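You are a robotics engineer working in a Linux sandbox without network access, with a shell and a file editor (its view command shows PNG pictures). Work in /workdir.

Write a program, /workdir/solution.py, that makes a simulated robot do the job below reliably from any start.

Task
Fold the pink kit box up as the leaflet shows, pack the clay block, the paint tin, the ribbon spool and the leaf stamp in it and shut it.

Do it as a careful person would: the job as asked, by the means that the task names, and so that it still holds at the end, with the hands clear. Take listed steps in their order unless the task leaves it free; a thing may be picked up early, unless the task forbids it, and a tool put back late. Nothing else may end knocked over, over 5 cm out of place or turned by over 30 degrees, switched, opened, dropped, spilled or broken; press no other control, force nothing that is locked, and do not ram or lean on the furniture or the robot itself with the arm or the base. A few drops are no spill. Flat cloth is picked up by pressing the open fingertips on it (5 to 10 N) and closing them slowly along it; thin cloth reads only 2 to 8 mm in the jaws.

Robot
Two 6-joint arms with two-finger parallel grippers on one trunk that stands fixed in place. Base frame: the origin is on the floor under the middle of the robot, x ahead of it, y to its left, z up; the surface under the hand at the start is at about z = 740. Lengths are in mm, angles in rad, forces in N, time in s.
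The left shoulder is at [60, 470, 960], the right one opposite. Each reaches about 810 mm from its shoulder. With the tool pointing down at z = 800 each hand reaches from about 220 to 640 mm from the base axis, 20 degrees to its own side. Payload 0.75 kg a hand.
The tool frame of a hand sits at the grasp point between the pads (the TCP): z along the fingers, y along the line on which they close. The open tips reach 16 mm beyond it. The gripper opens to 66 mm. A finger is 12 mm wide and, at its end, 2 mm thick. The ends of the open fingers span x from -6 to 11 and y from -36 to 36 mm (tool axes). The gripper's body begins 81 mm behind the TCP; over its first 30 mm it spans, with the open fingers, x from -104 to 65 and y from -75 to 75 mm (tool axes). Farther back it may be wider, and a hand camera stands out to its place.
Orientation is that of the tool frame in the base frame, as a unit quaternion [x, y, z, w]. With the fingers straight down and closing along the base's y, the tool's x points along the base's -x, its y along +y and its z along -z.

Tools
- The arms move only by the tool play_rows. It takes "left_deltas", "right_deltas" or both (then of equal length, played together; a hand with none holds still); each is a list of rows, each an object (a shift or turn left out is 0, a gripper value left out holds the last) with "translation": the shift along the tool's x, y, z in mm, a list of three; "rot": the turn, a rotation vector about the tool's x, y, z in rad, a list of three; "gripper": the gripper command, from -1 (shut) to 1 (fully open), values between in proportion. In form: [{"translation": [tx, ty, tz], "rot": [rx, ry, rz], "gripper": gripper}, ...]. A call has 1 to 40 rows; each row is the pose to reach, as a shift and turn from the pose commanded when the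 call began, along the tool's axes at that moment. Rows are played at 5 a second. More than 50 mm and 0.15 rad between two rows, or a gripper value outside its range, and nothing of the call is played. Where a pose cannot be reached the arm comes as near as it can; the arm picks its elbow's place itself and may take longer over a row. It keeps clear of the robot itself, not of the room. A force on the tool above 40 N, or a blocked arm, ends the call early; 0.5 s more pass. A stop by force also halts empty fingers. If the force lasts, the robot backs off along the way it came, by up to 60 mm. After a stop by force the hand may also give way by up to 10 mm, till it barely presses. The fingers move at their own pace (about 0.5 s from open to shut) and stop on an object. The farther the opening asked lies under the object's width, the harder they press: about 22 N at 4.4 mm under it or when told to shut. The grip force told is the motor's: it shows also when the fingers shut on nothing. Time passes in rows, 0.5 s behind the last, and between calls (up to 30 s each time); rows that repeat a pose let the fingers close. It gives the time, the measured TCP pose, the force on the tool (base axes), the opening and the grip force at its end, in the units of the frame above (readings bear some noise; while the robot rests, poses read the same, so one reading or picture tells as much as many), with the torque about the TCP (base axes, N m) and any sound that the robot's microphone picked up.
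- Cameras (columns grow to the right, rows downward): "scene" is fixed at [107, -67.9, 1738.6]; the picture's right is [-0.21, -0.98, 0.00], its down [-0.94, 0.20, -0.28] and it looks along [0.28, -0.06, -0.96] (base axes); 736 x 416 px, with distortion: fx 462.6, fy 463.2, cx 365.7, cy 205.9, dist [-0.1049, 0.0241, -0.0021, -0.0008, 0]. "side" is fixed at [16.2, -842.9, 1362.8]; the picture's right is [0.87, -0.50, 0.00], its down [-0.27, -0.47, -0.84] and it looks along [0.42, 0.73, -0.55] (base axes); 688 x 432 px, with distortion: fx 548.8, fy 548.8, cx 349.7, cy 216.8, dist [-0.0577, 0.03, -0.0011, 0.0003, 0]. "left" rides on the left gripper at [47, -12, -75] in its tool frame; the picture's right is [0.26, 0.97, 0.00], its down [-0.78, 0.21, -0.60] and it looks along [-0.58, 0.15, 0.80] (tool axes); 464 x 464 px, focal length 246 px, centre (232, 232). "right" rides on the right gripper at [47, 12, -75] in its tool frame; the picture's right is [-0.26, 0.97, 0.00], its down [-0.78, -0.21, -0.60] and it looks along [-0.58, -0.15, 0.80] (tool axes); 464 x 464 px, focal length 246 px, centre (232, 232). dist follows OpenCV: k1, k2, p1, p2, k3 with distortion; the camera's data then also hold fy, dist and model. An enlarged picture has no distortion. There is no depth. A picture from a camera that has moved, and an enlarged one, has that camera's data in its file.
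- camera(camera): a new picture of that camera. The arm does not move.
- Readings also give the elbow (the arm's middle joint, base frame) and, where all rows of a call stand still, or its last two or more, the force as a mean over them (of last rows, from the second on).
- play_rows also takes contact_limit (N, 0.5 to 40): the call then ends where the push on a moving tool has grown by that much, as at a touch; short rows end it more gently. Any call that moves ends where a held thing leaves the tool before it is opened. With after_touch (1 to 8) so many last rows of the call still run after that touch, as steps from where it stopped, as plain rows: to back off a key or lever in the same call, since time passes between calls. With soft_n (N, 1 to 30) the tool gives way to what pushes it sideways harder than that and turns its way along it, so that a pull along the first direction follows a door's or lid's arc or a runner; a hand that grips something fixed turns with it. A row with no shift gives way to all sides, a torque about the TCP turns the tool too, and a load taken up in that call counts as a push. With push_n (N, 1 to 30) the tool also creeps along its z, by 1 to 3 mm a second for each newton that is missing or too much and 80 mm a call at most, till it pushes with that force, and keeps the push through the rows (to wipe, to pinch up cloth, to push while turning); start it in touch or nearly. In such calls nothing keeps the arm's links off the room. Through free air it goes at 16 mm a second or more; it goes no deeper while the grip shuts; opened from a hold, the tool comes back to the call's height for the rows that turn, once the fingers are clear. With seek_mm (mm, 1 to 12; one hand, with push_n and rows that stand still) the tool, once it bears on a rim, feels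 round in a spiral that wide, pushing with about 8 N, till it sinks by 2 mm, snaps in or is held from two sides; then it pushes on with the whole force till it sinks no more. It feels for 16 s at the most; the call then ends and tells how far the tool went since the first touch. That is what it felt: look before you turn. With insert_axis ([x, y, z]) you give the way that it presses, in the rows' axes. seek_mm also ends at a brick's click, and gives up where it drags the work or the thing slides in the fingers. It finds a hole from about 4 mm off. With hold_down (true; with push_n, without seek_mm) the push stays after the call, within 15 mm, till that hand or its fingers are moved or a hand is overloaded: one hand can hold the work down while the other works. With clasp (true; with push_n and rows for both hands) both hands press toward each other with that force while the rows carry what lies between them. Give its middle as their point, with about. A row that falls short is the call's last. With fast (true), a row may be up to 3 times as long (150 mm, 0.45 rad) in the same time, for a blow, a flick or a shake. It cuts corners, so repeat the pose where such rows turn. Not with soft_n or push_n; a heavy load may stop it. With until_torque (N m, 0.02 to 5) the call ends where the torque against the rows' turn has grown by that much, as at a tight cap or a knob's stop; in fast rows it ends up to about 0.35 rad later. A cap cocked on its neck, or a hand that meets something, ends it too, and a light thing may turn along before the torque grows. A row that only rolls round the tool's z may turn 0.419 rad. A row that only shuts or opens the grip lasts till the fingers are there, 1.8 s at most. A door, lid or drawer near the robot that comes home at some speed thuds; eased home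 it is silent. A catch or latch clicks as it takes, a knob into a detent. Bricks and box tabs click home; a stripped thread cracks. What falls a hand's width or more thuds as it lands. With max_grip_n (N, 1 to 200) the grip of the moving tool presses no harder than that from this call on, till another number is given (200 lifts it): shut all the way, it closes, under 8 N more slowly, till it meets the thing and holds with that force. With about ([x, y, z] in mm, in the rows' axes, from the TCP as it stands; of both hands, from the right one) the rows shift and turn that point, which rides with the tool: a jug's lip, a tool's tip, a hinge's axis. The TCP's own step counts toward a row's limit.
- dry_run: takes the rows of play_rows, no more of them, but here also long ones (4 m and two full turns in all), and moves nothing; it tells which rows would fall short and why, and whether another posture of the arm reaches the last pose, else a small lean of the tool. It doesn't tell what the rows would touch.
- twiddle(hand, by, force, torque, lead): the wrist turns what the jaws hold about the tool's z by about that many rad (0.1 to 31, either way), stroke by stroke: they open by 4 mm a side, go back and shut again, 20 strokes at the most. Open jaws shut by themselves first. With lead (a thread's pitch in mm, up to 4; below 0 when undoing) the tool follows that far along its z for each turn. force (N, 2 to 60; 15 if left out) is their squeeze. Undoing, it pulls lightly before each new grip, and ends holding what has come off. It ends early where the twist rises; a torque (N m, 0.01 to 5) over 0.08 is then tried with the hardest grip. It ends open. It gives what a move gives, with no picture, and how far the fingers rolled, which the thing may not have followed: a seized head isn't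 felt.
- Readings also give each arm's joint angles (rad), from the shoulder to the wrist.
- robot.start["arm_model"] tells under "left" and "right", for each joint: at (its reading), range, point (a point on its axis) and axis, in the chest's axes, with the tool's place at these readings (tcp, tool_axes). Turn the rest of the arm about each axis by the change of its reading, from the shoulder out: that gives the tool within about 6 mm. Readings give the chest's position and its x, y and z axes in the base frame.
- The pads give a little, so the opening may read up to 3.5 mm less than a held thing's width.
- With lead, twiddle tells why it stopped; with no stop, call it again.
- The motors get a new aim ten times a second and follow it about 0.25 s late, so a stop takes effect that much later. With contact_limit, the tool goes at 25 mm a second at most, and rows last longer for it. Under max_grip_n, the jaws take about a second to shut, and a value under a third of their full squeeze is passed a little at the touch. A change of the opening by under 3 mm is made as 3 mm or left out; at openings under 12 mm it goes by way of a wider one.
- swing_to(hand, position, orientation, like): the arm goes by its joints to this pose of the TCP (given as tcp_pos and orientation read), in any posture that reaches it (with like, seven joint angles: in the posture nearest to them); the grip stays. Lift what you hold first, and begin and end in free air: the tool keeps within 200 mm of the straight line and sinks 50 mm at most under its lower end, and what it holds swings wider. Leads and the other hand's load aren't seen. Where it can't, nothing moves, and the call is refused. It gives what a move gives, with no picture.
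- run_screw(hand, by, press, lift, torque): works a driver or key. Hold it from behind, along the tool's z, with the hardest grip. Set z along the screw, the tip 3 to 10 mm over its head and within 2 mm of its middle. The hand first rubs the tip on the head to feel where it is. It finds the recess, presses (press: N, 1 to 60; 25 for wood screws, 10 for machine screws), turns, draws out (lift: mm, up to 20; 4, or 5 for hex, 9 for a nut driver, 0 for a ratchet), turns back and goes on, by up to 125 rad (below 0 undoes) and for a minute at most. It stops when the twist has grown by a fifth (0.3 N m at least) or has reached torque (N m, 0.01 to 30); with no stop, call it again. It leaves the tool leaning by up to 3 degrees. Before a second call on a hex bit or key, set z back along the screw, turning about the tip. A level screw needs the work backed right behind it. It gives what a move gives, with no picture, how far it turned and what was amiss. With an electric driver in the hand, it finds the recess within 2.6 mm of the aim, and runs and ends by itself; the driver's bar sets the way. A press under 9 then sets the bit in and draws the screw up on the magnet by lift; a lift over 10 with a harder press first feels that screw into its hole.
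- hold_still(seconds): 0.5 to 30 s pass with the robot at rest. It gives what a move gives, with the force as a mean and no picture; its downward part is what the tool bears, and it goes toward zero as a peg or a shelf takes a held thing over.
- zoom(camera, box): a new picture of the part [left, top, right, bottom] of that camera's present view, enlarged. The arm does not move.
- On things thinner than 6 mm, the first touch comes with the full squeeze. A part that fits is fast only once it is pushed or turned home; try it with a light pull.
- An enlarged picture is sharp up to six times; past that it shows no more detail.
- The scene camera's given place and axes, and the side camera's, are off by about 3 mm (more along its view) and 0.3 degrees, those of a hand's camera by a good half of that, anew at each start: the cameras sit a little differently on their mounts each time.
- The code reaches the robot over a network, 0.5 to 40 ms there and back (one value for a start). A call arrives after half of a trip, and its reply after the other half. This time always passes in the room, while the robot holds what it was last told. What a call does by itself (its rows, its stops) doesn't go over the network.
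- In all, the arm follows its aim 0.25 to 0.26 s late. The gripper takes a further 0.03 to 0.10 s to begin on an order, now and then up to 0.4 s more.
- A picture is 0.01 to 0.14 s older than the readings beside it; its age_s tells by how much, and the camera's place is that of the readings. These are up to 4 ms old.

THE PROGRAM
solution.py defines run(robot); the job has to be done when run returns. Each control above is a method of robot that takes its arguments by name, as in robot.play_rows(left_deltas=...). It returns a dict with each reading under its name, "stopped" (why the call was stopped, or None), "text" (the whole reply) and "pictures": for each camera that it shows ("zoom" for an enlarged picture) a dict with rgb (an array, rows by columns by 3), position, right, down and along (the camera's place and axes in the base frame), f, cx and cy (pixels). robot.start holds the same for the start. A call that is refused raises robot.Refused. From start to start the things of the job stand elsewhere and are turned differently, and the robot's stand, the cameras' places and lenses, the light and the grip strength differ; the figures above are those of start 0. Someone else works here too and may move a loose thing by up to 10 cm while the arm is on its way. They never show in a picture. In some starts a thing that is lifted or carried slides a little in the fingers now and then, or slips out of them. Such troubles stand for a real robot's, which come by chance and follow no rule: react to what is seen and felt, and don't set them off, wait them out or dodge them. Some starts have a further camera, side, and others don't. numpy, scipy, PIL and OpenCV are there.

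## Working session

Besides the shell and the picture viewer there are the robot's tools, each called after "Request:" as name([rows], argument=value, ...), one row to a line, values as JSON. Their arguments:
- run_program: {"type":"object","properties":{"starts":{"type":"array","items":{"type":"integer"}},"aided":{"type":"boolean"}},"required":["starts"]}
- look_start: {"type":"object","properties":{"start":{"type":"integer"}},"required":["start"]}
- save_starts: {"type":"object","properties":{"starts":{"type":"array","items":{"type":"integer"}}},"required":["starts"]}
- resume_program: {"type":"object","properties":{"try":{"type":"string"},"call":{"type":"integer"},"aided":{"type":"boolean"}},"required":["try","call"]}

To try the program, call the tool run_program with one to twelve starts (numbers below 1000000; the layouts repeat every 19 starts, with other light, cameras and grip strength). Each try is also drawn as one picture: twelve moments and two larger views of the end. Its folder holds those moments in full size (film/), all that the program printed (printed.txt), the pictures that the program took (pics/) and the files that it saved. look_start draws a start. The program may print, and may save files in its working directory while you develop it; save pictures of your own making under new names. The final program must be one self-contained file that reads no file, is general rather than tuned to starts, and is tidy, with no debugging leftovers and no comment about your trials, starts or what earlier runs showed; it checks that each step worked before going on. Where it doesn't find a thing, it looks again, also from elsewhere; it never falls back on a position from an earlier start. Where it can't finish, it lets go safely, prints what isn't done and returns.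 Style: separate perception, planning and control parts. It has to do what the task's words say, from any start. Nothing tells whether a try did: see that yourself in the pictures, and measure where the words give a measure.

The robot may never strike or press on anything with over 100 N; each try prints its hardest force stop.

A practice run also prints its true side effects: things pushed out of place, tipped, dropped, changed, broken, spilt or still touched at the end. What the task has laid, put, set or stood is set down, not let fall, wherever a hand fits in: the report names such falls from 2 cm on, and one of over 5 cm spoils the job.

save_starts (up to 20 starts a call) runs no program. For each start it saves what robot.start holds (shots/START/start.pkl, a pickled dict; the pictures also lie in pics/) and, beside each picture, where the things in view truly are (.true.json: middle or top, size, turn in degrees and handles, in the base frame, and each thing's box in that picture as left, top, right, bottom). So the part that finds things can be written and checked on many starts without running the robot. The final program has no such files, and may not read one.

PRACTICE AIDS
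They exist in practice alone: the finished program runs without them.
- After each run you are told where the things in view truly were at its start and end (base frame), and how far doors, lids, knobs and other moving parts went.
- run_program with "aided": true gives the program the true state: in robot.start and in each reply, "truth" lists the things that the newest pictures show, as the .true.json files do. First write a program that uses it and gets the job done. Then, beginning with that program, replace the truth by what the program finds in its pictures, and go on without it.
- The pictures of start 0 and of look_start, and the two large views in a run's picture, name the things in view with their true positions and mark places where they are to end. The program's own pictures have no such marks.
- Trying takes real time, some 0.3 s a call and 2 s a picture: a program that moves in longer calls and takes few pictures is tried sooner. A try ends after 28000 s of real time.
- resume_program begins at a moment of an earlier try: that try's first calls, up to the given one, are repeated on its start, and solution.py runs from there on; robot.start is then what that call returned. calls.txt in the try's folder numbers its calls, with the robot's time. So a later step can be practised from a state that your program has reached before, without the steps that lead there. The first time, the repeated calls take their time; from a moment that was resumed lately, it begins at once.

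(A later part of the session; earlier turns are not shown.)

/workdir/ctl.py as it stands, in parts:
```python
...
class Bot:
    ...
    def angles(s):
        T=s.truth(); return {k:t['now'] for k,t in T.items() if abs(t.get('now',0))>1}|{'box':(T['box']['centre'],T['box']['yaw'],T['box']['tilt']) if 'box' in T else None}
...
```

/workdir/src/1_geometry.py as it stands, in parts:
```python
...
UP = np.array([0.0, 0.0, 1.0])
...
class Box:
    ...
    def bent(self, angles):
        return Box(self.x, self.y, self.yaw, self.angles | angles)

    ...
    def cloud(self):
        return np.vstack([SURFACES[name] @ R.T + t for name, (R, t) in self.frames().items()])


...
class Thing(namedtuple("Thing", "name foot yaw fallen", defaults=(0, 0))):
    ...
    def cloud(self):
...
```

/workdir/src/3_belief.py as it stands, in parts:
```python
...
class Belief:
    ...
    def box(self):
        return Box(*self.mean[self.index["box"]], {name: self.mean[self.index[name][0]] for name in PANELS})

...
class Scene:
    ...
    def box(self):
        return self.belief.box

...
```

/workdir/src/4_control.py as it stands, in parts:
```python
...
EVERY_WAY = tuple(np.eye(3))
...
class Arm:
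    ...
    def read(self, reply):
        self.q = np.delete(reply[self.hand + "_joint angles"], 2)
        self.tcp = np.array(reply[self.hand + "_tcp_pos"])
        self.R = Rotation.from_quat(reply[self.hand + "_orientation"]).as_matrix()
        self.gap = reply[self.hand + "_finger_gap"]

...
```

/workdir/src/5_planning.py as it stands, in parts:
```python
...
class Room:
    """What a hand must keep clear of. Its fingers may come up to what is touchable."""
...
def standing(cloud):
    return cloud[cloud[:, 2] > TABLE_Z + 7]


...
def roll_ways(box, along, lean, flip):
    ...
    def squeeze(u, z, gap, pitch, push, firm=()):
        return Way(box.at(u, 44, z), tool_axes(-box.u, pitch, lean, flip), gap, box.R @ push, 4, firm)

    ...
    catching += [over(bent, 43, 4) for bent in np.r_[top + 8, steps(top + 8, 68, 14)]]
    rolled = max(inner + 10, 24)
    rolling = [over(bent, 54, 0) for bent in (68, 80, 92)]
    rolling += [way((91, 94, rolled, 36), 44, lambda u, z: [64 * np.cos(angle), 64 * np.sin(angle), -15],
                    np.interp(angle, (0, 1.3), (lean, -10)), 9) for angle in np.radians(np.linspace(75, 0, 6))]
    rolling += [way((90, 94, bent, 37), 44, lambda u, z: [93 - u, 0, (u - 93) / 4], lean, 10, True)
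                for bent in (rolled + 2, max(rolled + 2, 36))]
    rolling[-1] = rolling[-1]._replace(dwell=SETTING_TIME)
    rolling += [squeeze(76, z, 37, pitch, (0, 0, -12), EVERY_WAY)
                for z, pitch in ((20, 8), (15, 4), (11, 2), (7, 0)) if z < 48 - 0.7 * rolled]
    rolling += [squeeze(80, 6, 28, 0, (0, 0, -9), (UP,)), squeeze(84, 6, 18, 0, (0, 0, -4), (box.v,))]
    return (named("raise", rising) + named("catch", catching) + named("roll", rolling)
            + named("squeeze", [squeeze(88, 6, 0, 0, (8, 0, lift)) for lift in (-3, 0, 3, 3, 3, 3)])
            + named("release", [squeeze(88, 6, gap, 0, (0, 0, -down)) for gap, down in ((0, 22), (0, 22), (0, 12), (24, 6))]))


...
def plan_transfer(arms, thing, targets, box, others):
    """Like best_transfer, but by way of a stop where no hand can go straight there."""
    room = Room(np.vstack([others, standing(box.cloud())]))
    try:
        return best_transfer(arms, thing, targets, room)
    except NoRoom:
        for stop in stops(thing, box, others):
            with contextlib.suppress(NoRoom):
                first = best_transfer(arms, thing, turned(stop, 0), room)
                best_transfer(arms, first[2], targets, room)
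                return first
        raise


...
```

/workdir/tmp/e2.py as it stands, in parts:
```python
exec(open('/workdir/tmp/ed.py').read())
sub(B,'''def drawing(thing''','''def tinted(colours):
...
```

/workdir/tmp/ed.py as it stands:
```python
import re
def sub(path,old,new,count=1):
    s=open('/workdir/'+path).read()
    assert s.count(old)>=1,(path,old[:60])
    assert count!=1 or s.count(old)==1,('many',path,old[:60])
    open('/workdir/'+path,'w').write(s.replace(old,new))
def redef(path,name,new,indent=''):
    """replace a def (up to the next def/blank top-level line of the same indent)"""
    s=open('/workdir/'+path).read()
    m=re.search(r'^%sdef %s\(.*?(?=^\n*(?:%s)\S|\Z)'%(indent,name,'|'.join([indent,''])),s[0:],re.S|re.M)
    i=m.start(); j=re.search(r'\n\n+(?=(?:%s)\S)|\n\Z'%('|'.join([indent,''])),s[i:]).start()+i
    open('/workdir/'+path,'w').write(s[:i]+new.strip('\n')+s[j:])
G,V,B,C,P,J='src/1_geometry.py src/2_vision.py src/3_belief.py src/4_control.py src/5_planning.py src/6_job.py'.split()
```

```bash
cd /workdir && python3 - <<'E'
exec(open('/workdir/tmp/ed.py').read())
sub(P,'''    rolling += [squeeze(76, z, 37, pitch, (0, 0, -12), EVERY_WAY)
                for z, pitch in ((20, 8), (15, 4), (11, 2), (7, 0)) if z < 48 - 0.7 * rolled]
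    rolling += [squeeze(80, 6, 28, 0, (0, 0, -9), (UP,)), squeeze(84, 6, 18, 0, (0, 0, -4), (box.v,))]''',
'''    rolling += [squeeze(94.5 - gap / 2, z, gap, pitch, (0, 0, -12), EVERY_WAY)
                for z, gap, pitch in ((20, 37, 8), (15, 36, 4), (11, 33, 2), (7.5, 30, 0)) if z < 48 - 0.7 * rolled]
    rolling += [squeeze(82, 6, 24, 0, (0, 0, -9), (UP,)), squeeze(84, 6, 18, 0, (0, 0, -4), (box.v,))]''')
sub(P,'''    """Like best_transfer, but by way of a stop where no hand can go straight there."""
    room = Room(np.vstack([others, standing(box.cloud())]))
''','''    """Like best_transfer, but by way of a stop where no hand can go straight there, and well clear of the loose back ears."""
    ears_in = box.bent({name: 1.14 * box.angles[name] for name in ("back ear+", "back ear-")})
    room = Room(np.vstack([others, standing(box.cloud()), standing(ears_in.cloud())]))
''')
E
cat src/4_control.py; cat tmp/mc.sh; time tmp/mc.sh "110 117" side-..press 1 2>&1 | tail -20
```

```text
# ========================================================================= control

STIFFNESS = np.array([190, 350, 280, 65, 120, 50.0])  # of the joints, N m / rad
BRACING = 0.5                                        # the share of a push that the other hand takes
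LOAD_FRICTION = 0.7                                  # the share of a load by which a lifting shoulder's friction grows
MOST_LEAD = 15.0                                     # how far a hand aims beyond its way at the most
ROW_SHIFT, ROW_TURN = 42.0, 0.13                     # the most that one row moves

# A place for the fingertips, with the force that they are to exert there, the row length on the way
# to it, the directions in which they must truly get there, those in which they feel for the work,
# the folds that the hand's camera must show there, the seconds that they stay there, and the part of
# the stroke that it belongs to. A Row is the same in joint angles.
Way = namedtuple("Way", "tip R gap push step firm feel folds dwell part",
                 defaults=(NO_FORCE, ROW_SHIFT, (), (), None, 0, ""))
EVERY_WAY = tuple(np.eye(3))
Row = namedtuple("Row", "q gap push planted", defaults=(False,))


def friction_band(q):
    """How far each joint's command must lead it, when moving back and when moving forth."""
    reach = UPPER_ARM[0] * np.cos(q[1]) + UPPER_ARM[2] * np.sin(q[1]) + FOREARM * np.sin(q[1] + q[2])
    return (np.array([-4, -9 - 0.077 * reach, -16, -5, -6.5, -6]) / 1000,
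            np.array([3, -4, 3.5, 5, 6.5, 6]) / 1000)


class Arm:
    """One arm: its readings, their errors, and the commands that make up for soft joints."""

    def __init__(self, hand, belief, reply):
        self.hand, self.belief = hand, belief
        self.read(reply)
        self.aim, self.lead = Row(self.q, OPEN, NO_FORCE), np.zeros(6)
        self.lose_track()

    def read(self, reply):
        self.q = np.delete(reply[self.hand + "_joint angles"], 2)
        self.tcp = np.array(reply[self.hand + "_tcp_pos"])
        self.R = Rotation.from_quat(reply[self.hand + "_orientation"]).as_matrix()
        self.gap = reply[self.hand + "_finger_gap"]

    def lose_track(self):
        """A stop has set the command to one that keeps the arm where it reads."""
        self.command, self.loaded = self.q + np.mean(friction_band(self.q), 0), self.q
        self.aim = Row(self.q, self.aim.gap, NO_FORCE)
        self.tracked = False

    def corrected(self, q, tcp, R):
        error = self.belief.hand_error(self.hand, q)
        R = spin(error[3:]) @ R
        return tcp + error[:3] + R @ TIP, R

    @property
    def tip(self):
        """Where the fingertips truly are."""
        return self.corrected(self.q, self.tcp, self.R)[0]

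    @property
    def goal(self):
        """Where the fingertips were last sent."""
        return Way(*self.corrected(self.aim.q, *forward(self.hand, self.aim.q)[:2]), self.aim.gap, self.aim.push)

    def joints(self, tip, R):
        """The joint readings at which the hand truly has this pose."""
        q = inverse(self.hand, tip - R @ TIP, R)
        for _ in range(2):
            if q is not None:
                error = self.belief.hand_error(self.hand, q)
                q = inverse(self.hand, tip - R @ TIP - error[:3], spin(-error[3:]) @ R)
        if q is None:
            raise Trouble(f"the {self.hand} hand cannot reach {np.round(tip)}")
        return q

    def spheres(self, rows):
        """Centres and radii of the spheres that hold the hand and forearm, for each row."""
        faults = self.belief.mean[self.belief.index[self.hand]]
        centres, radii = zip(*(balls(self.hand, row.q + faults[:6], row.gap) for row in rows))
        return np.array(centres) + faults[8:11], np.array(radii)

    def line(self, ways, start=None):
        """Rows that lead the fingertips along straight lines through the ways."""
        rows, last = [], start or self.goal
        for way in ways:
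            twist = rotvec(last.R.T @ way.R)
            count = int(max(1, np.ceil(np.linalg.norm(way.tip - last.tip) / way.step),
                            np.ceil(np.linalg.norm(twist) / ROW_TURN), np.ceil(abs(way.gap - last.gap) / 22),
                            np.ceil(np.linalg.norm(way.push - last.push) / 5)))
            for part in np.arange(1, count + 1) / count:
                q = self.joints(last.tip + part * (way.tip - last.tip), last.R @ spin(part * twist))
                rows.append(Row(q, last.gap + part * (way.gap - last.gap), last.push + part * (way.push - last.push)))
            last = way
        return rows

    def sweep(self, start, end, gap):
        """Rows that turn all joints evenly from one posture to another."""
        poses = [forward(self.hand, q) for q in np.linspace(start, end, 9)]
        pace = max(max(np.linalg.norm(b.tcp - a.tcp) / ROW_SHIFT, np.linalg.norm(rotvec(a.R.T @ b.R)) / ROW_TURN)
                   for a, b in zip(poses, poses[1:]))
        return [Row(q, gap, NO_FORCE) for q in np.linspace(start, end, int(8 * pace) + 2)[1:]]

    def commands(self, rows):
        """Joint commands, with the gap as a seventh value, led by what friction and the push will cost."""
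        commands = [np.r_[self.command, self.aim.gap]]
        for row in rows:
            posture = forward(self.hand, row.q)
            wrench = np.r_[row.push, np.cross(posture.R @ TIP, row.push)]
            loaded = row.q + posture.jacobian.T @ wrench / 1000 / STIFFNESS
            low, high = friction_band(row.q)
            low[1] = min(low[1] + LOAD_FRICTION * (loaded[1] - row.q[1]), high[1] - 0.01)
            moving = np.clip((loaded - self.loaded) / 0.002, -1, 1) * (not row.planted)
            self.lead = np.clip(self.lead + np.abs(moving) * (np.where(moving > 0, high, low) - self.lead), low, high)
            self.aim, self.loaded, self.command = row, loaded, loaded + self.lead
            commands.append(np.r_[self.command, row.gap])
        return np.array(commands)

    def strides(self, commands):
        """The step between each two commands, as a share of the longest row allowed."""
        poses = [forward(self.hand, command) for command in commands]
        return [max(np.linalg.norm(b.tcp - a.tcp) / 48, np.linalg.norm(rotvec(a.R.T @ b.R)) / 0.144)
                for a, b in zip(poses, poses[1:])]

    def deltas(self, commands):
        """All commands after the first, as rows for play_rows."""
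        origin, *poses = (forward(self.hand, command) for command in commands)
        return [{"translation": (origin.R.T @ (pose.tcp - origin.tcp)).tolist(),
                 "rot": rotvec(origin.R.T @ pose.R).tolist(),
                 "gripper": float(np.clip(2 * command[6] / OPEN - 1, -1, 1))}
                for pose, command in zip(poses, commands[1:])]


class Rig:
    """Both arms and the cameras."""

    def __init__(self, robot, belief):
        self.robot = robot
        self.arms = {hand: Arm(hand, belief, robot.start) for hand in HANDS}
        self.clicks = 0

    def take(self, reply):
        self.clicks += sum(line.count("click") for line in reply["text"].splitlines() if line.startswith("heard"))
        for arm in self.arms.values():
            arm.read(reply)
        return reply

    def play(self, paths, **options):
        """Play rows for one hand or both."""
        count = max(map(len, paths.values()))
        commands = {hand: self.arms[hand].commands(rows + rows[-1:] * (count - len(rows)))
                    for hand, rows in paths.items()}
        splits = np.ceil(np.max([self.arms[hand].strides(commands[hand]) for hand in paths], 0) + 1e-6)
        moments = np.concatenate([[0]] + [steps(i, i + 1, 1 / split + 1e-9) for i, split in enumerate(splits)])
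        for first in range(0, len(moments) - 1, 40):
            deltas = {hand + "_deltas": self.arms[hand].deltas(np.column_stack(
                [np.interp(moments[first:first + 41], range(count + 1), column) for column in commands[hand].T]))
                for hand in paths}
            try:
                reply = self.take(self.robot.play_rows(**deltas, **options))
                fault = reply["stopped"] or ("out of reach" in reply["text"] and "a pose was out of reach")
            except self.robot.Refused as refusal:
                fault = str(refusal)
            if fault:
                for hand in paths:
                    self.arms[hand].lose_track()
                raise (Slipped if "left the tool" in fault else Trouble)(f"a move ended early: {fault}")

    def move(self, ways, **options):
        """Lead the fingertips of one hand or both along straight lines."""
        self.play({hand: self.arms[hand].line(path) for hand, path in ways.items()}, **options)

    def stroke(self, hand, ways, holder=None, shows=None):
        """One hand makes a stroke while the other, if it holds the work down, braces against it.

        The hand aims beyond its firm ways by as much as it takes to get there.
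        shows(shot, folds) judges the pictures that are taken on the way.
        """
        arm, bracing = self.arms[hand], self.arms[holder or OTHER[hand]]
        hold, held_at = bracing.aim._replace(push=bracing.aim.push * UP, planted=True), bracing.tip
        lead, beyond = np.zeros(3), np.zeros(3)

        def send(path):
            rows = arm.line([way._replace(tip=way.tip + beyond + lead * bool(way.firm)) for way in path])
            holding = [hold._replace(push=hold.push - BRACING * row.push * [1, 1, 0]) for row in rows]
            self.play({hand: rows, holder: holding} if holder else {hand: rows})

        while ways:
            count = next((i + 1 for i, way in enumerate(ways) if way.firm or way.feel or way.folds or way.dwell), len(ways))
            path, last, ways = ways[:count], ways[count - 1], ways[count:]
            lead = lead * (count == 1)
            for _ in range(3):
                try:
                    send(path)
                except Slipped:
                    if count > 1:
                        raise
                    continue
                miss = last.tip + beyond + (bracing.tip - held_at) * [1, 1, 0] - arm.tip
                miss = sum((axis * (miss @ axis) for axis in last.firm), np.zeros(3))
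                lead, path = np.clip(lead + 0.6 * np.clip(miss, -8, 8), -MOST_LEAD, MOST_LEAD), [last]
                if np.linalg.norm(miss) < (4 if ways and ways[0].firm else 2.5):
                    break
            for direction in last.feel:
                beyond, held_at = beyond + direction * np.clip((arm.tip - last.tip - beyond) @ direction, 0, 7), bracing.tip
            if last.folds and not shows(self.shoot(hand), last.folds):
                raise Trouble(f"the card did not follow the {hand} hand")
            if last.dwell:
                self.take(self.robot.hold_still(seconds=last.dwell))

    def lift_off(self, *hands, gap=None):
        """The hands ease off, open to the gap if one is given, and rise from the work."""
        paths = {}
        for hand in hands:
            arm = self.arms[hand]
            there = arm.goal._replace(tip=arm.tip, push=NO_FORCE)
            opened = there._replace(gap=gap or there.gap)
            rise = max(TABLE_Z + 74 - there.tip[2], 20) * UP
            paths[hand] = [there, opened, opened, opened._replace(tip=there.tip + rise, step=20)]
        self.move(paths, max_grip_n=200)

    def regain_track(self, hand):
        """Give the arm an absolute command, from which later rows can be reckoned. Needs free air."""
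        arm = self.arms[hand]
        low, high = friction_band(arm.q)
        q = arm.q + (low + high) / 2
        pose = forward(hand, q)
        self.take(self.robot.swing_to(hand=hand, position=pose.tcp.tolist(),
                                      orientation=Rotation.from_matrix(pose.R).as_quat().tolist(),
                                      like=np.insert(q, 2, 0.0).tolist()))
        arm.command, arm.lead = q, np.clip(q - arm.q, low, high)
        arm.loaded = q - arm.lead
        arm.aim, arm.tracked = Row(arm.loaded, arm.aim.gap, NO_FORCE), True

    def shoot(self, camera):
        view = View(self.robot.camera(camera=camera)["pictures"][camera])
        if camera not in HANDS:
            return Shot(camera, view, None, view.origin)
        arm = self.arms[camera]
        for side in (1, -1):
            view.hide(arm.tcp + ((FINGER_HULL + [0, arm.gap / 2, 0]) * [1, side, 1]) @ arm.R.T)
        return Shot(camera, view, arm.q, arm.tcp)

#!/bin/bash
# mc.sh "starts" stages [seed-offset] : dry runs, one line each
for s in $1; do echo $s; done | xargs -P2 -I{} bash -c "echo {} \$(OMP_NUM_THREADS=1 OPENBLAS_NUM_THREADS=1 PAR=1 Q=1 SEED=\$(( ${3:-0} ? ${3:-0}+{} : 0 )) python3 /workdir/tmp/dry.py {} $2 2>&1 | cut -c1-170 | uniq | tail -3 | tr '\n' '|')"
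110 s.start=pickle.load(open(f'/workdir/shots/{i}/start.pkl','rb')); T={}| ~~~~^^^^^^^^^^^^^^^^^^^^^^^^^^^^^^^^^^^^^^|FileNotFoundError: [Errno 2] No such file or directory: '/workdir/shots/110/start.pkl'|
117 s.start=pickle.load(open(f'/workdir/shots/{i}/start.pkl','rb')); T={}| ~~~~^^^^^^^^^^^^^^^^^^^^^^^^^^^^^^^^^^^^^^|FileNotFoundError: [Errno 2] No such file or directory: '/workdir/shots/117/start.pkl'|
real	0m0.609s
user	0m1.057s
sys	0m0.082s
```

```bash
cd /workdir && time tmp/mc.sh "15 3 7 12" side-..press 1 2>&1 | tail -20
```

```text
3 finished|
15 finished|
7 finished|
12 finished|
real	2m35.088s
user	4m54.568s
sys	0m0.621s
```

```bash
cd /workdir && cp tmp/full.py solution.py && cat solution.py && cp -r src old/src_080
```

```text
exec(open('/workdir/dev.py').read())
QUIET.append(1)
def run(robot):
    stages(robot,['begin','side-..press'])
```

Request:
run_program(starts=[120,121,122,123,124,125,126,127,128,129,131,132], aided=true)

```text
start 120: the program ran to its end; ended at 1052 s after 425 calls; force stops 0; side effects: none; picture: runs/080_start120/film.png
truly, at the start (base frame, mm): pink kit box middle [301.0, -93.0, 741.0], turned 125.0 degrees; clay block middle [422.0, 122.0, 749.0], turned -45.0 degrees; pink kit box inside top [300.0, -94.0, 743.0], turned 125.0 degrees; paint tin middle [507.0, 63.0, 749.0], turned -158.0 degrees; ribbon spool middle [435.0, -231.0, 749.0], turned -169.0 degrees; leaf stamp middle [621.0, -104.0, 749.0], turned -129.0 degrees; pink kit box left side middle [365.0, -183.0, 741.0], turned to 0.0 degrees (shut 90.0, open 0.0); pink kit box left back ear middle [271.0, -250.0, 741.0], turned to 0.0 degrees (shut 90.0, open 0.0); pink kit box left front ear middle [461.0, -116.0, 741.0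], turned to -0.0 degrees (shut 90.0, open 0.0); pink kit box back wall middle [206.0, -160.0, 741.0], turned to -0.0 degrees (shut 90.0, open 0.0); pink kit box front wall middle [396.0, -26.0, 741.0], turned to -0.0 degrees (shut 90.0, open 0.0); pink kit box wall top middle [418.0, -10.0, 741.0], turned to -0.0 degrees (shut 90.0, open 0.0); pink kit box inner wall middle [440.0, 5.0, 741.0], turned to 0.0 degrees (shut 90.0, open 0.0); pink kit box right front ear middle [333.0, 65.0, 741.0], turned to -0.0 degrees (shut 90.0, open 0.0); leaflet middle [490.0, -468.0, 873.0], turned -142.0 degrees; pink kit box left lid wing middle [172.0, -308.0, 741.0], turned to 0.0 degrees (shut 90.0, open 0.0)
truly, at the end (base frame, mm): pink kit box middle [423.0, -11.0, 741.0], turned 159.0 degrees; clay block middle [399.0, 24.0, 752.0], turned 158.0 degrees; pink kit box inside top [423.0, -12.0, 743.0], turned 159.0 degrees; paint tin middle [435.0, -56.0, 752.0], turned 150.0 degrees; ribbon spool middle [376.0, -44.0, 752.0], turned -161.0 degrees; leaf stamp middle [472.0, -2.0, 752.0], turned -142.0 degrees; pink kit box right front ear middle [402.0, 92.0, 766.0], turned to 89.6 degrees (shut 90.0, open 0.0); pink kit box wall top middle [456.0, 72.0, 790.0], turned to 88.8 degrees (shut 90.0, open 0.0); leaflet middle [490.0, -468.0, 873.0], turned -142.0 degrees; pink kit box front wall middle [457.0, 75.0, 766.0], turned to 89.4 degrees (shut 90.0, open 0.0); pink kit box lid flap middle [453.0, 64.0, 773.0], turned to 88.0 degrees (shut 90.0, open 0.0); pink kit box inner wall middle [454.0, 68.0, 766.0], turned to 90.3 degrees (shut 90.0, open 0.0); pink kit box right side middle [343.0, 21.0, 766.0], turned to 89.6 degrees (shut 90.0, open 0.0); pink kit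 box right lid wing middle [345.0, 16.0, 772.0], turned to 88.9 degrees (shut 90.0, open 0.0); pink kit box left front ear middle [509.0, 51.0, 766.0], turned to 89.6 degrees (shut 90.0, open 0.0); pink kit box lid middle [421.0, -17.0, 791.0], turned to 91.5 degrees (shut 90.0, open 0.0)
truly, parts that move: pink kit box left side turns from 90 (shut) to 0 (open) degrees: 0 at the start, 0 to 135.3 on the way, 89.7 at the end; pink kit box left back ear turns from 90 (shut) to 0 (open) degrees: 0 at the start, -2.4 to 172 on the way, 93 at the end; pink kit box left front ear turns from 90 (shut) to 0 (open) degrees: -0 at the start, -2.4 to 92 on the way, 89.6 at the end; pink kit box back wall turns from 90 (shut) to 0 (open) degrees: -0 at the start, -0.5 to 81.8 on the way, 13.3 at the end; pink kit box front wall turns from 90 (shut) to 0 (open) degrees: -0 at the start, -0.1 to 91.2 on the way, 89.4 at the end; pink kit box wall top turns from 90 (shut) to 0 (open) degrees: -0 at the start, -0 to 98.3 on the way, 88.8 at the end; pink kit box inner wall turns from 90 (shut) to 0 (open) degrees: 0 at the start, 0 to 108.8 on the way, 90.3 at the end; pink kit box right front ear turns from 90 (shut) to 0 (open) degrees: -0 at the start, -0.1 to 92.4 on the way, 89.6 at the end
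finished

start 121: the program ran to its end; ended at 1071 s after 416 calls; force stops 0; side effects: none; picture: runs/080_start121/film.png
truly, at the start (base frame, mm): pink kit box middle [286.0, -116.0, 741.0], turned 118.0 degrees; clay block middle [396.0, 90.0, 749.0], turned -16.0 degrees; pink kit box inside top [285.0, -117.0, 743.0], turned 118.0 degrees; paint tin middle [514.0, -10.0, 749.0], turned -152.0 degrees; ribbon spool middle [568.0, -139.0, 749.0], turned -172.0 degrees; leaf stamp middle [624.0, -59.0, 749.0], turned -100.0 degrees; leaflet middle [577.0, -365.0, 873.0], turned -131.0 degrees; pink kit box left side middle [338.0, -214.0, 741.0], turned to 0.0 degrees (shut 90.0, open 0.0); pink kit box left front ear middle [442.0, -159.0, 741.0], turned to -0.0 degrees (shut 90.0, open 0.0); pink kit box right front ear middle [339.0, 37.0, 741.0], turned to -0.0 degrees (shut 90.0, open 0.0); pink kit box right side middle [235.0, -18.0, 741.0], turned to 0.0 degrees (shut 90.0, open 0.0); pink kit box left back ear middle [236.0, -268.0, 741.0], turned to 0.0 degrees (shut 90.0, open 0.0); pink kit box front wall middle [389.0, -62.0, 741.0], turned to -0.0 degrees (shut 90.0, open 0.0); pink kit box wall top middle [413.0, -49.0, 741.0], turned to -0.0 degrees (shut 90.0, open 0.0); pink kit box inner wall middle [437.0, -37.0, 741.0], turned to 0.0 degrees (shut 90.0, open 0.0); pink kit box back wall middle [184.0, -170.0, 741.0], turned to -0.0 degrees (shut 90.0, open 0.0)
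truly, at the end (base frame, mm): pink kit box middle [422.0, -1.0, 741.0], turned 159.0 degrees; clay block middle [399.0, 33.0, 752.0], turned -21.0 degrees; pink kit box inside top [422.0, -2.0, 743.0], turned 159.0 degrees; paint tin middle [375.0, -34.0, 752.0], turned 156.0 degrees; ribbon spool middle [472.0, 2.0, 752.0], turned -163.0 degrees; leaf stamp middle [437.0, -58.0, 752.0], turned -118.0 degrees; pink kit box right front ear middle [401.0, 103.0, 766.0], turned to 89.6 degrees (shut 90.0, open 0.0); pink kit box wall top middle [454.0, 82.0, 789.0], turned to 90.9 degrees (shut 90.0, open 0.0); pink kit box front wall middle [455.0, 85.0, 766.0], turned to 89.4 degrees (shut 90.0, open 0.0); pink kit box lid flap middle [451.0, 74.0, 772.0], turned to 87.8 degrees (shut 90.0, open 0.0); pink kit box inner wall middle [453.0, 78.0, 766.0], turned to 88.3 degrees (shut 90.0, open 0.0); pink kit box right side middle [341.0, 31.0, 766.0], turned to 89.5 degrees (shut 90.0, open 0.0); pink kit box right lid wing middle [344.0, 26.0, 772.0], turned to 88.5 degrees (shut 90.0, open 0.0); pink kit box left front ear middle [508.0, 61.0, 766.0], turned to 89.6 degrees (shut 90.0, open 0.0); pink kit box lid middle [420.0, -7.0, 790.0], turned to 91.8 degrees (shut 90.0, open 0.0); leaflet middle [577.0, -365.0, 873.0], turned -131.0 degrees
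truly, parts that move: pink kit box left side turns from 90 (shut) to 0 (open) degrees: 0 at the start, 0 to 135.1 on the way, 89.6 at the end; pink kit box left front ear turns from 90 (shut) to 0 (open) degrees: -0 at the start, -1.5 to 92.8 on the way, 89.6 at the end; pink kit box right front ear turns from 90 (shut) to 0 (open) degrees: -0 at the start, -0.2 to 92.9 on the way, 89.6 at the end; pink kit box right side turns from 90 (shut) to 0 (open) degrees: 0 at the start, 0 to 131.9 on the way, 89.5 at the end; pink kit box left back ear turns from 90 (shut) to 0 (open) degrees: 0 at the start, -1.5 to 172 on the way, 88.3 at the end; pink kit box front wall turns from 90 (shut) to 0 (open) degrees: -0 at the start, -0.1 to 91.4 on the way, 89.4 at the end; pink kit box wall top turns from 90 (shut) to 0 (open) degrees: -0 at the start, -0 to 98.2 on the way, 90.9 at the end; pink kit box inner wall turns from 90 (shut) to 0 (open) degrees: 0 at the start, 0 to 108 on the way, 88.3 at the end
finished

start 122: the program ran to its end; ended at 1181 s after 456 calls; force stops 0; side effects: none; picture: runs/080_start122/film.png
truly, at the start (base frame, mm): pink kit box middle [308.0, -152.0, 741.0], turned 115.0 degrees; clay block middle [473.0, 78.0, 749.0], turned -78.0 degrees; pink kit box inside top [307.0, -153.0, 743.0], turned 115.0 degrees; paint tin middle [593.0, -47.0, 749.0], turned -110.0 degrees; ribbon spool middle [630.0, -222.0, 749.0], turned -129.0 degrees; leaf stamp middle [657.0, -131.0, 749.0], turned -100.0 degrees; pink kit box right front ear middle [369.0, -3.0, 741.0], turned to -0.0 degrees (shut 90.0, open 0.0); pink kit box left side middle [355.0, -253.0, 741.0], turned to 0.0 degrees (shut 90.0, open 0.0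); pink kit box right side middle [262.0, -52.0, 741.0], turned to 0.0 degrees (shut 90.0, open 0.0); leaflet middle [443.0, -480.0, 873.0], turned -139.0 degrees; pink kit box front wall middle [414.0, -104.0, 741.0], turned to -0.0 degrees (shut 90.0, open 0.0); pink kit box wall top middle [438.0, -93.0, 741.0], turned to -0.0 degrees (shut 90.0, open 0.0); pink kit box left front ear middle [461.0, -204.0, 741.0], turned to -0.0 degrees (shut 90.0, open 0.0); pink kit box inner wall middle [463.0, -81.0, 741.0], turned to 0.0 degrees (shut 90.0, open 0.0); pink kit box left back ear middle [250.0, -301.0, 741.0], turned to 0.0 degrees (shut 90.0, open 0.0); pink kit box back wall middle [203.0, -201.0, 741.0], turned to -0.0 degrees (shut 90.0, open 0.0)
truly, at the end (base frame, mm): pink kit box middle [417.0, -16.0, 741.0], turned 159.0 degrees; clay block middle [392.0, 17.0, 752.0], turned -21.0 degrees; pink kit box inside top [416.0, -17.0, 743.0], turned 159.0 degrees; paint tin middle [427.0, -73.0, 752.0], turned 172.0 degrees; ribbon spool middle [467.0, -12.0, 752.0], turned -150.0 degrees; leaf stamp middle [367.0, -40.0, 752.0], turned -111.0 degrees; pink kit box right front ear middle [395.0, 88.0, 766.0], turned to 89.6 degrees (shut 90.0, open 0.0); leaflet middle [443.0, -480.0, 873.0], turned -139.0 degrees; pink kit box wall top middle [449.0, 67.0, 790.0], turned to 88.8 degrees (shut 90.0, open 0.0); pink kit box front wall middle [450.0, 70.0, 766.0], turned to 89.4 degrees (shut 90.0, open 0.0); pink kit box lid flap middle [446.0, 59.0, 772.0], turned to 87.7 degrees (shut 90.0, open 0.0); pink kit box inner wall middle [447.0, 63.0, 766.0], turned to 90.4 degrees (shut 90.0, open 0.0); pink kit box right side middle [336.0, 16.0, 766.0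], turned to 89.5 degrees (shut 90.0, open 0.0); pink kit box right lid wing middle [338.0, 11.0, 772.0], turned to 87.9 degrees (shut 90.0, open 0.0); pink kit box left front ear middle [502.0, 46.0, 766.0], turned to 89.6 degrees (shut 90.0, open 0.0); pink kit box lid middle [414.0, -22.0, 790.0], turned to 91.9 degrees (shut 90.0, open 0.0)
truly, parts that move: pink kit box right front ear turns from 90 (shut) to 0 (open) degrees: -0 at the start, -0 to 91 on the way, 89.6 at the end; pink kit box left side turns from 90 (shut) to 0 (open) degrees: 0 at the start, 0 to 136.1 on the way, 89.6 at the end; pink kit box right side turns from 90 (shut) to 0 (open) degrees: 0 at the start, 0 to 132.2 on the way, 89.5 at the end; pink kit box front wall turns from 90 (shut) to 0 (open) degrees: -0 at the start, -0.1 to 90.8 on the way, 89.4 at the end; pink kit box wall top turns from 90 (shut) to 0 (open) degrees: -0 at the start, -0 to 98.3 on the way, 88.8 at the end; pink kit box left front ear turns from 90 (shut) to 0 (open) degrees: -0 at the start, -3.8 to 90.9 on the way, 89.6 at the end; pink kit box inner wall turns from 90 (shut) to 0 (open) degrees: 0 at the start, 0 to 106.8 on the way, 90.4 at the end; pink kit box left back ear turns from 90 (shut) to 0 (open) degrees: 0 at the start, -3.8 to 172 on the way, 93.1 at the end
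putting the paint tin back: the right hand does not see the box where it lay
packing the things: the leaf stamp is not in the grip
finished

start 123: the program ran to its end; ended at 1138 s after 465 calls; force stops 1, the hardest at 44 N; side effects: none; picture: runs/080_start123/film.png
truly, at the start (base frame, mm): pink kit box middle [322.0, -91.0, 741.0], turned 139.0 degrees; clay block middle [455.0, 97.0, 749.0], turned -38.0 degrees; pink kit box inside top [321.0, -92.0, 743.0], turned 139.0 degrees; paint tin middle [577.0, 16.0, 749.0], turned -161.0 degrees; ribbon spool middle [551.0, -223.0, 749.0], turned -117.0 degrees; leaf stamp middle [611.0, -95.0, 749.0], turned -103.0 degrees; leaflet middle [398.0, -483.0, 873.0], turned -144.0 degrees; pink kit box right front ear middle [316.0, 70.0, 741.0], turned to -0.0 degrees (shut 90.0, open 0.0); pink kit box wall top middle [416.0, 17.0, 741.0], turned to -0.0 degrees (shut 90.0, open 0.0); pink kit box inner wall middle [434.0, 37.0, 741.0], turned to 0.0 degrees (shut 90.0, open 0.0); pink kit box front wall middle [398.0, -4.0, 741.0], turned to -0.0 degrees (shut 90.0, open 0.0); pink kit box right side middle [239.0, -18.0, 741.0], turned to 0.0 degrees (shut 90.0, open 0.0); pink kit box left lid wing middle [246.0, -330.0, 741.0], turned to 0.0 degrees (shut 90.0, open 0.0); pink kit box left front ear middle [482.0, -76.0, 741.0], turned to -0.0 degrees (shut 90.0, open 0.0); pink kit box left back ear middle [329.0, -250.0, 741.0], turned to 0.0 degrees (shut 90.0, open 0.0); pink kit box left side middle [405.0, -164.0, 741.0], turned to 0.0 degrees (shut 90.0, open 0.0)
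truly, at the end (base frame, mm): pink kit box middle [428.0, -8.0, 741.0], turned 159.0 degrees; clay block middle [404.0, 26.0, 752.0], turned -22.0 degrees; pink kit box inside top [427.0, -9.0, 743.0], turned 159.0 degrees; paint tin middle [442.0, -56.0, 752.0], turned 178.0 degrees; ribbon spool middle [380.0, -43.0, 752.0], turned -108.0 degrees; leaf stamp middle [482.0, 4.0, 752.0], turned -141.0 degrees; leaflet middle [398.0, -483.0, 873.0], turned -144.0 degrees; pink kit box right front ear middle [406.0, 95.0, 766.0], turned to 89.6 degrees (shut 90.0, open 0.0); pink kit box wall top middle [460.0, 75.0, 790.0], turned to 89.2 degrees (shut 90.0, open 0.0); pink kit box front wall middle [461.0, 78.0, 766.0], turned to 89.4 degrees (shut 90.0, open 0.0); pink kit box lid flap middle [457.0, 67.0, 773.0], turned to 88.1 degrees (shut 90.0, open 0.0); pink kit box inner wall middle [458.0, 71.0, 766.0], turned to 90.0 degrees (shut 90.0, open 0.0); pink kit box right side middle [347.0, 23.0, 766.0], turned to 89.6 degrees (shut 90.0, open 0.0); pink kit box right lid wing middle [350.0, 19.0, 772.0], turned to 89.1 degrees (shut 90.0, open 0.0); pink kit box left front ear middle [513.0, 54.0, 766.0], turned to 89.6 degrees (shut 90.0, open 0.0); pink kit box lid middle [425.0, -14.0, 791.0], turned to 91.4 degrees (shut 90.0, open 0.0)
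truly, parts that move: pink kit box right front ear turns from 90 (shut) to 0 (open) degrees: -0 at the start, -0 to 94.8 on the way, 89.6 at the end; pink kit box wall top turns from 90 (shut) to 0 (open) degrees: -0 at the start, -0 to 98.6 on the way, 89.2 at the end; pink kit box inner wall turns from 90 (shut) to 0 (open) degrees: 0 at the start, 0 to 106.3 on the way, 90 at the end; pink kit box front wall turns from 90 (shut) to 0 (open) degrees: -0 at the start, -0.1 to 90.9 on the way, 89.4 at the end; pink kit box right side turns from 90 (shut) to 0 (open) degrees: 0 at the start, 0 to 131.5 on the way, 89.6 at the end; pink kit box left lid wing turns from 90 (shut) to 0 (open) degrees: 0 at the start, 0 to 172 on the way, 90 at the end; pink kit box left front ear turns from 90 (shut) to 0 (open) degrees: -0 at the start, -4.5 to 94.7 on the way, 89.6 at the end; pink kit box left back ear turns from 90 (shut) to 0 (open) degrees: 0 at the start, -4.5 to 172 on the way, 93.1 at the end
setting the clay block aside: a move ended early: stopped in row 7 (left hand): the held thing left the tool; the commanded pose is now the measured one
rolling the front wall over: a move ended early: stopped in row 2 (right hand): the force on the tool passed its limit at 44 N (the readings are from after the stop); the commanded pose is now the measured one
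finished

start 124: the program ran to its end; ended at 1130 s after 458 calls; force stops 0; side effects: none; picture: runs/080_start124/film.png
truly, at the start (base frame, mm): pink kit box middle [317.0, -192.0, 741.0], turned 124.0 degrees; clay block middle [432.0, 104.0, 749.0], turned -62.0 degrees; pink kit box inside top [315.0, -193.0, 743.0], turned 124.0 degrees; paint tin middle [535.0, 40.0, 749.0], turned -97.0 degrees; ribbon spool middle [527.0, -194.0, 749.0], turned -135.0 degrees; leaf stamp middle [596.0, -161.0, 749.0], turned -142.0 degrees; pink kit box right front ear middle [353.0, -35.0, 741.0], turned to -0.0 degrees (shut 90.0, open 0.0); pink kit box left side middle [378.0, -284.0, 741.0], turned to 0.0 degrees (shut 90.0, open 0.0); pink kit box front wall middle [413.0, -127.0, 741.0], turned to -0.0 degrees (shut 90.0, open 0.0); pink kit box back wall middle [220.0, -256.0, 741.0], turned to 0.0 degrees (shut 90.0, open 0.0); pink kit box left front ear middle [476.0, -218.0, 742.0], turned to 0.0 degrees (shut 90.0, open 0.0); pink kit box left back ear middle [282.0, -348.0, 741.0], turned to 0.0 degrees (shut 90.0, open 0.0); pink kit box wall top middle [436.0, -112.0, 741.0], turned to -0.0 degrees (shut 90.0, open 0.0); pink kit box right side middle [255.0, -100.0, 741.0], turned to 0.0 degrees (shut 90.0, open 0.0); leaflet middle [393.0, -472.0, 873.0], turned -132.0 degrees; pink kit box inner wall middle [458.0, -97.0, 741.0], turned to -0.0 degrees (shut 90.0, open 0.0)
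truly, at the end (base frame, mm): pink kit box middle [416.0, -9.0, 741.0], turned 158.0 degrees; clay block middle [395.0, 23.0, 752.0], turned -22.0 degrees; pink kit box inside top [415.0, -11.0, 743.0], turned 158.0 degrees; paint tin middle [429.0, -58.0, 752.0], turned -118.0 degrees; ribbon spool middle [367.0, -45.0, 752.0], turned -160.0 degrees; leaf stamp middle [464.0, 1.0, 752.0], turned -142.0 degrees; leaflet middle [394.0, -472.0, 873.0], turned -133.0 degrees; pink kit box right front ear middle [395.0, 94.0, 766.0], turned to 89.6 degrees (shut 90.0, open 0.0); pink kit box wall top middle [449.0, 73.0, 790.0], turned to 90.5 degrees (shut 90.0, open 0.0); pink kit box front wall middle [450.0, 76.0, 766.0], turned to 89.4 degrees (shut 90.0, open 0.0); pink kit box lid flap middle [446.0, 66.0, 773.0], turned to 88.1 degrees (shut 90.0, open 0.0); pink kit box inner wall middle [447.0, 70.0, 766.0], turned to 88.6 degrees (shut 90.0, open 0.0); pink kit box right side middle [335.0, 23.0, 766.0], turned to 89.6 degrees (shut 90.0, open 0.0); pink kit box right lid wing middle [338.0, 18.0, 772.0], turned to 89.3 degrees (shut 90.0, open 0.0); pink kit box left front ear middle [502.0, 52.0, 766.0], turned to 89.6 degrees (shut 90.0, open 0.0); pink kit box lid middle [413.0, -15.0, 791.0], turned to 91.4 degrees (shut 90.0, open 0.0)
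truly, parts that move: pink kit box right front ear turns from 90 (shut) to 0 (open) degrees: -0 at the start, -0 to 94.2 on the way, 89.6 at the end; pink kit box left side turns from 90 (shut) to 0 (open) degrees: 0 at the start, 0 to 135.7 on the way, 89.6 at the end; pink kit box front wall turns from 90 (shut) to 0 (open) degrees: -0 at the start, -0.1 to 91.9 on the way, 89.4 at the end; pink kit box back wall turns from 90 (shut) to 0 (open) degrees: 0 at the start, -0.5 to 83.5 on the way, 14.5 at the end; pink kit box left front ear turns from 90 (shut) to 0 (open) degrees: 0 at the start, -3.2 to 93.6 on the way, 89.6 at the end; pink kit box left back ear turns from 90 (shut) to 0 (open) degrees: 0 at the start, -3.1 to 172 on the way, 92.9 at the end; pink kit box wall top turns from 90 (shut) to 0 (open) degrees: -0 at the start, -0.1 to 98.3 on the way, 90.5 at the end; pink kit box right side turns from 90 (shut) to 0 (open) degrees: 0 at the start, 0 to 132.4 on the way, 89.6 at the end
packing the things: the clay block is not in the grip
packing the things: a move ended early: stopped in row 1 (left hand): the held thing left the tool; the commanded pose is now the measured one
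finished

start 125: the program ran to its end; ended at 1086 s after 442 calls; force stops 0; side effects: none; picture: runs/080_start125/film.png
truly, at the start (base frame, mm): pink kit box middle [334.0, -234.0, 741.0], turned 155.0 degrees; clay block middle [505.0, 86.0, 749.0], turned -42.0 degrees; pink kit box inside top [333.0, -236.0, 743.0], turned 155.0 degrees; paint tin middle [425.0, 1.0, 749.0], turned -160.0 degrees; ribbon spool middle [527.0, -194.0, 749.0], turned -135.0 degrees; leaf stamp middle [558.0, -113.0, 749.0], turned -96.0 degrees; pink kit box left side middle [434.0, -281.0, 741.0], turned to 0.0 degrees (shut 90.0, open 0.0); leaflet middle [598.0, -358.0, 873.0], turned -130.0 degrees; pink kit box left front ear middle [483.0, -174.0, 741.0], turned to -0.0 degrees (shut 90.0, open 0.0); pink kit box left back ear middle [385.0, -385.0, 741.0], turned to 0.0 degrees (shut 90.0, open 0.0); pink kit box front wall middle [382.0, -129.0, 741.0], turned to -0.0 degrees (shut 90.0, open 0.0); pink kit box back wall middle [285.0, -339.0, 741.0], turned to -0.0 degrees (shut 90.0, open 0.0); pink kit box inner wall middle [405.0, -80.0, 741.0], turned to 0.0 degrees (shut 90.0, open 0.0); pink kit box right front ear middle [283.0, -81.0, 741.0], turned to -0.0 degrees (shut 90.0, open 0.0); pink kit box wall top middle [394.0, -104.0, 741.0], turned to -0.0 degrees (shut 90.0, open 0.0); pink kit box right side middle [233.0, -188.0, 741.0], turned to 0.0 degrees (shut 90.0, open 0.0)
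truly, at the end (base frame, mm): pink kit box middle [418.0, -9.0, 741.0], turned 158.0 degrees; clay block middle [395.0, 23.0, 752.0], turned -22.0 degrees; pink kit box inside top [417.0, -11.0, 743.0], turned 158.0 degrees; paint tin middle [432.0, -53.0, 752.0], turned 176.0 degrees; ribbon spool middle [469.0, 2.0, 752.0], turned 173.0 degrees; leaf stamp middle [369.0, -43.0, 752.0], turned -112.0 degrees; pink kit box right front ear middle [398.0, 94.0, 766.0], turned to 89.6 degrees (shut 90.0, open 0.0); pink kit box wall top middle [452.0, 73.0, 789.0], turned to 91.0 degrees (shut 90.0, open 0.0); pink kit box front wall middle [453.0, 76.0, 766.0], turned to 89.4 degrees (shut 90.0, open 0.0); pink kit box inner wall middle [450.0, 69.0, 766.0], turned to 88.2 degrees (shut 90.0, open 0.0); pink kit box lid flap middle [448.0, 65.0, 767.0], turned to 86.4 degrees (shut 90.0, open 0.0); pink kit box right side middle [338.0, 23.0, 766.0], turned to 89.6 degrees (shut 90.0, open 0.0); pink kit box right lid wing middle [340.0, 18.0, 769.0], turned to 88.9 degrees (shut 90.0, open 0.0); pink kit box left front ear middle [505.0, 51.0, 766.0], turned to 89.6 degrees (shut 90.0, open 0.0); pink kit box lid middle [415.0, -16.0, 788.0], turned to 93.3 degrees (shut 90.0, open 0.0); leaflet middle [598.0, -358.0, 873.0], turned -130.0 degrees
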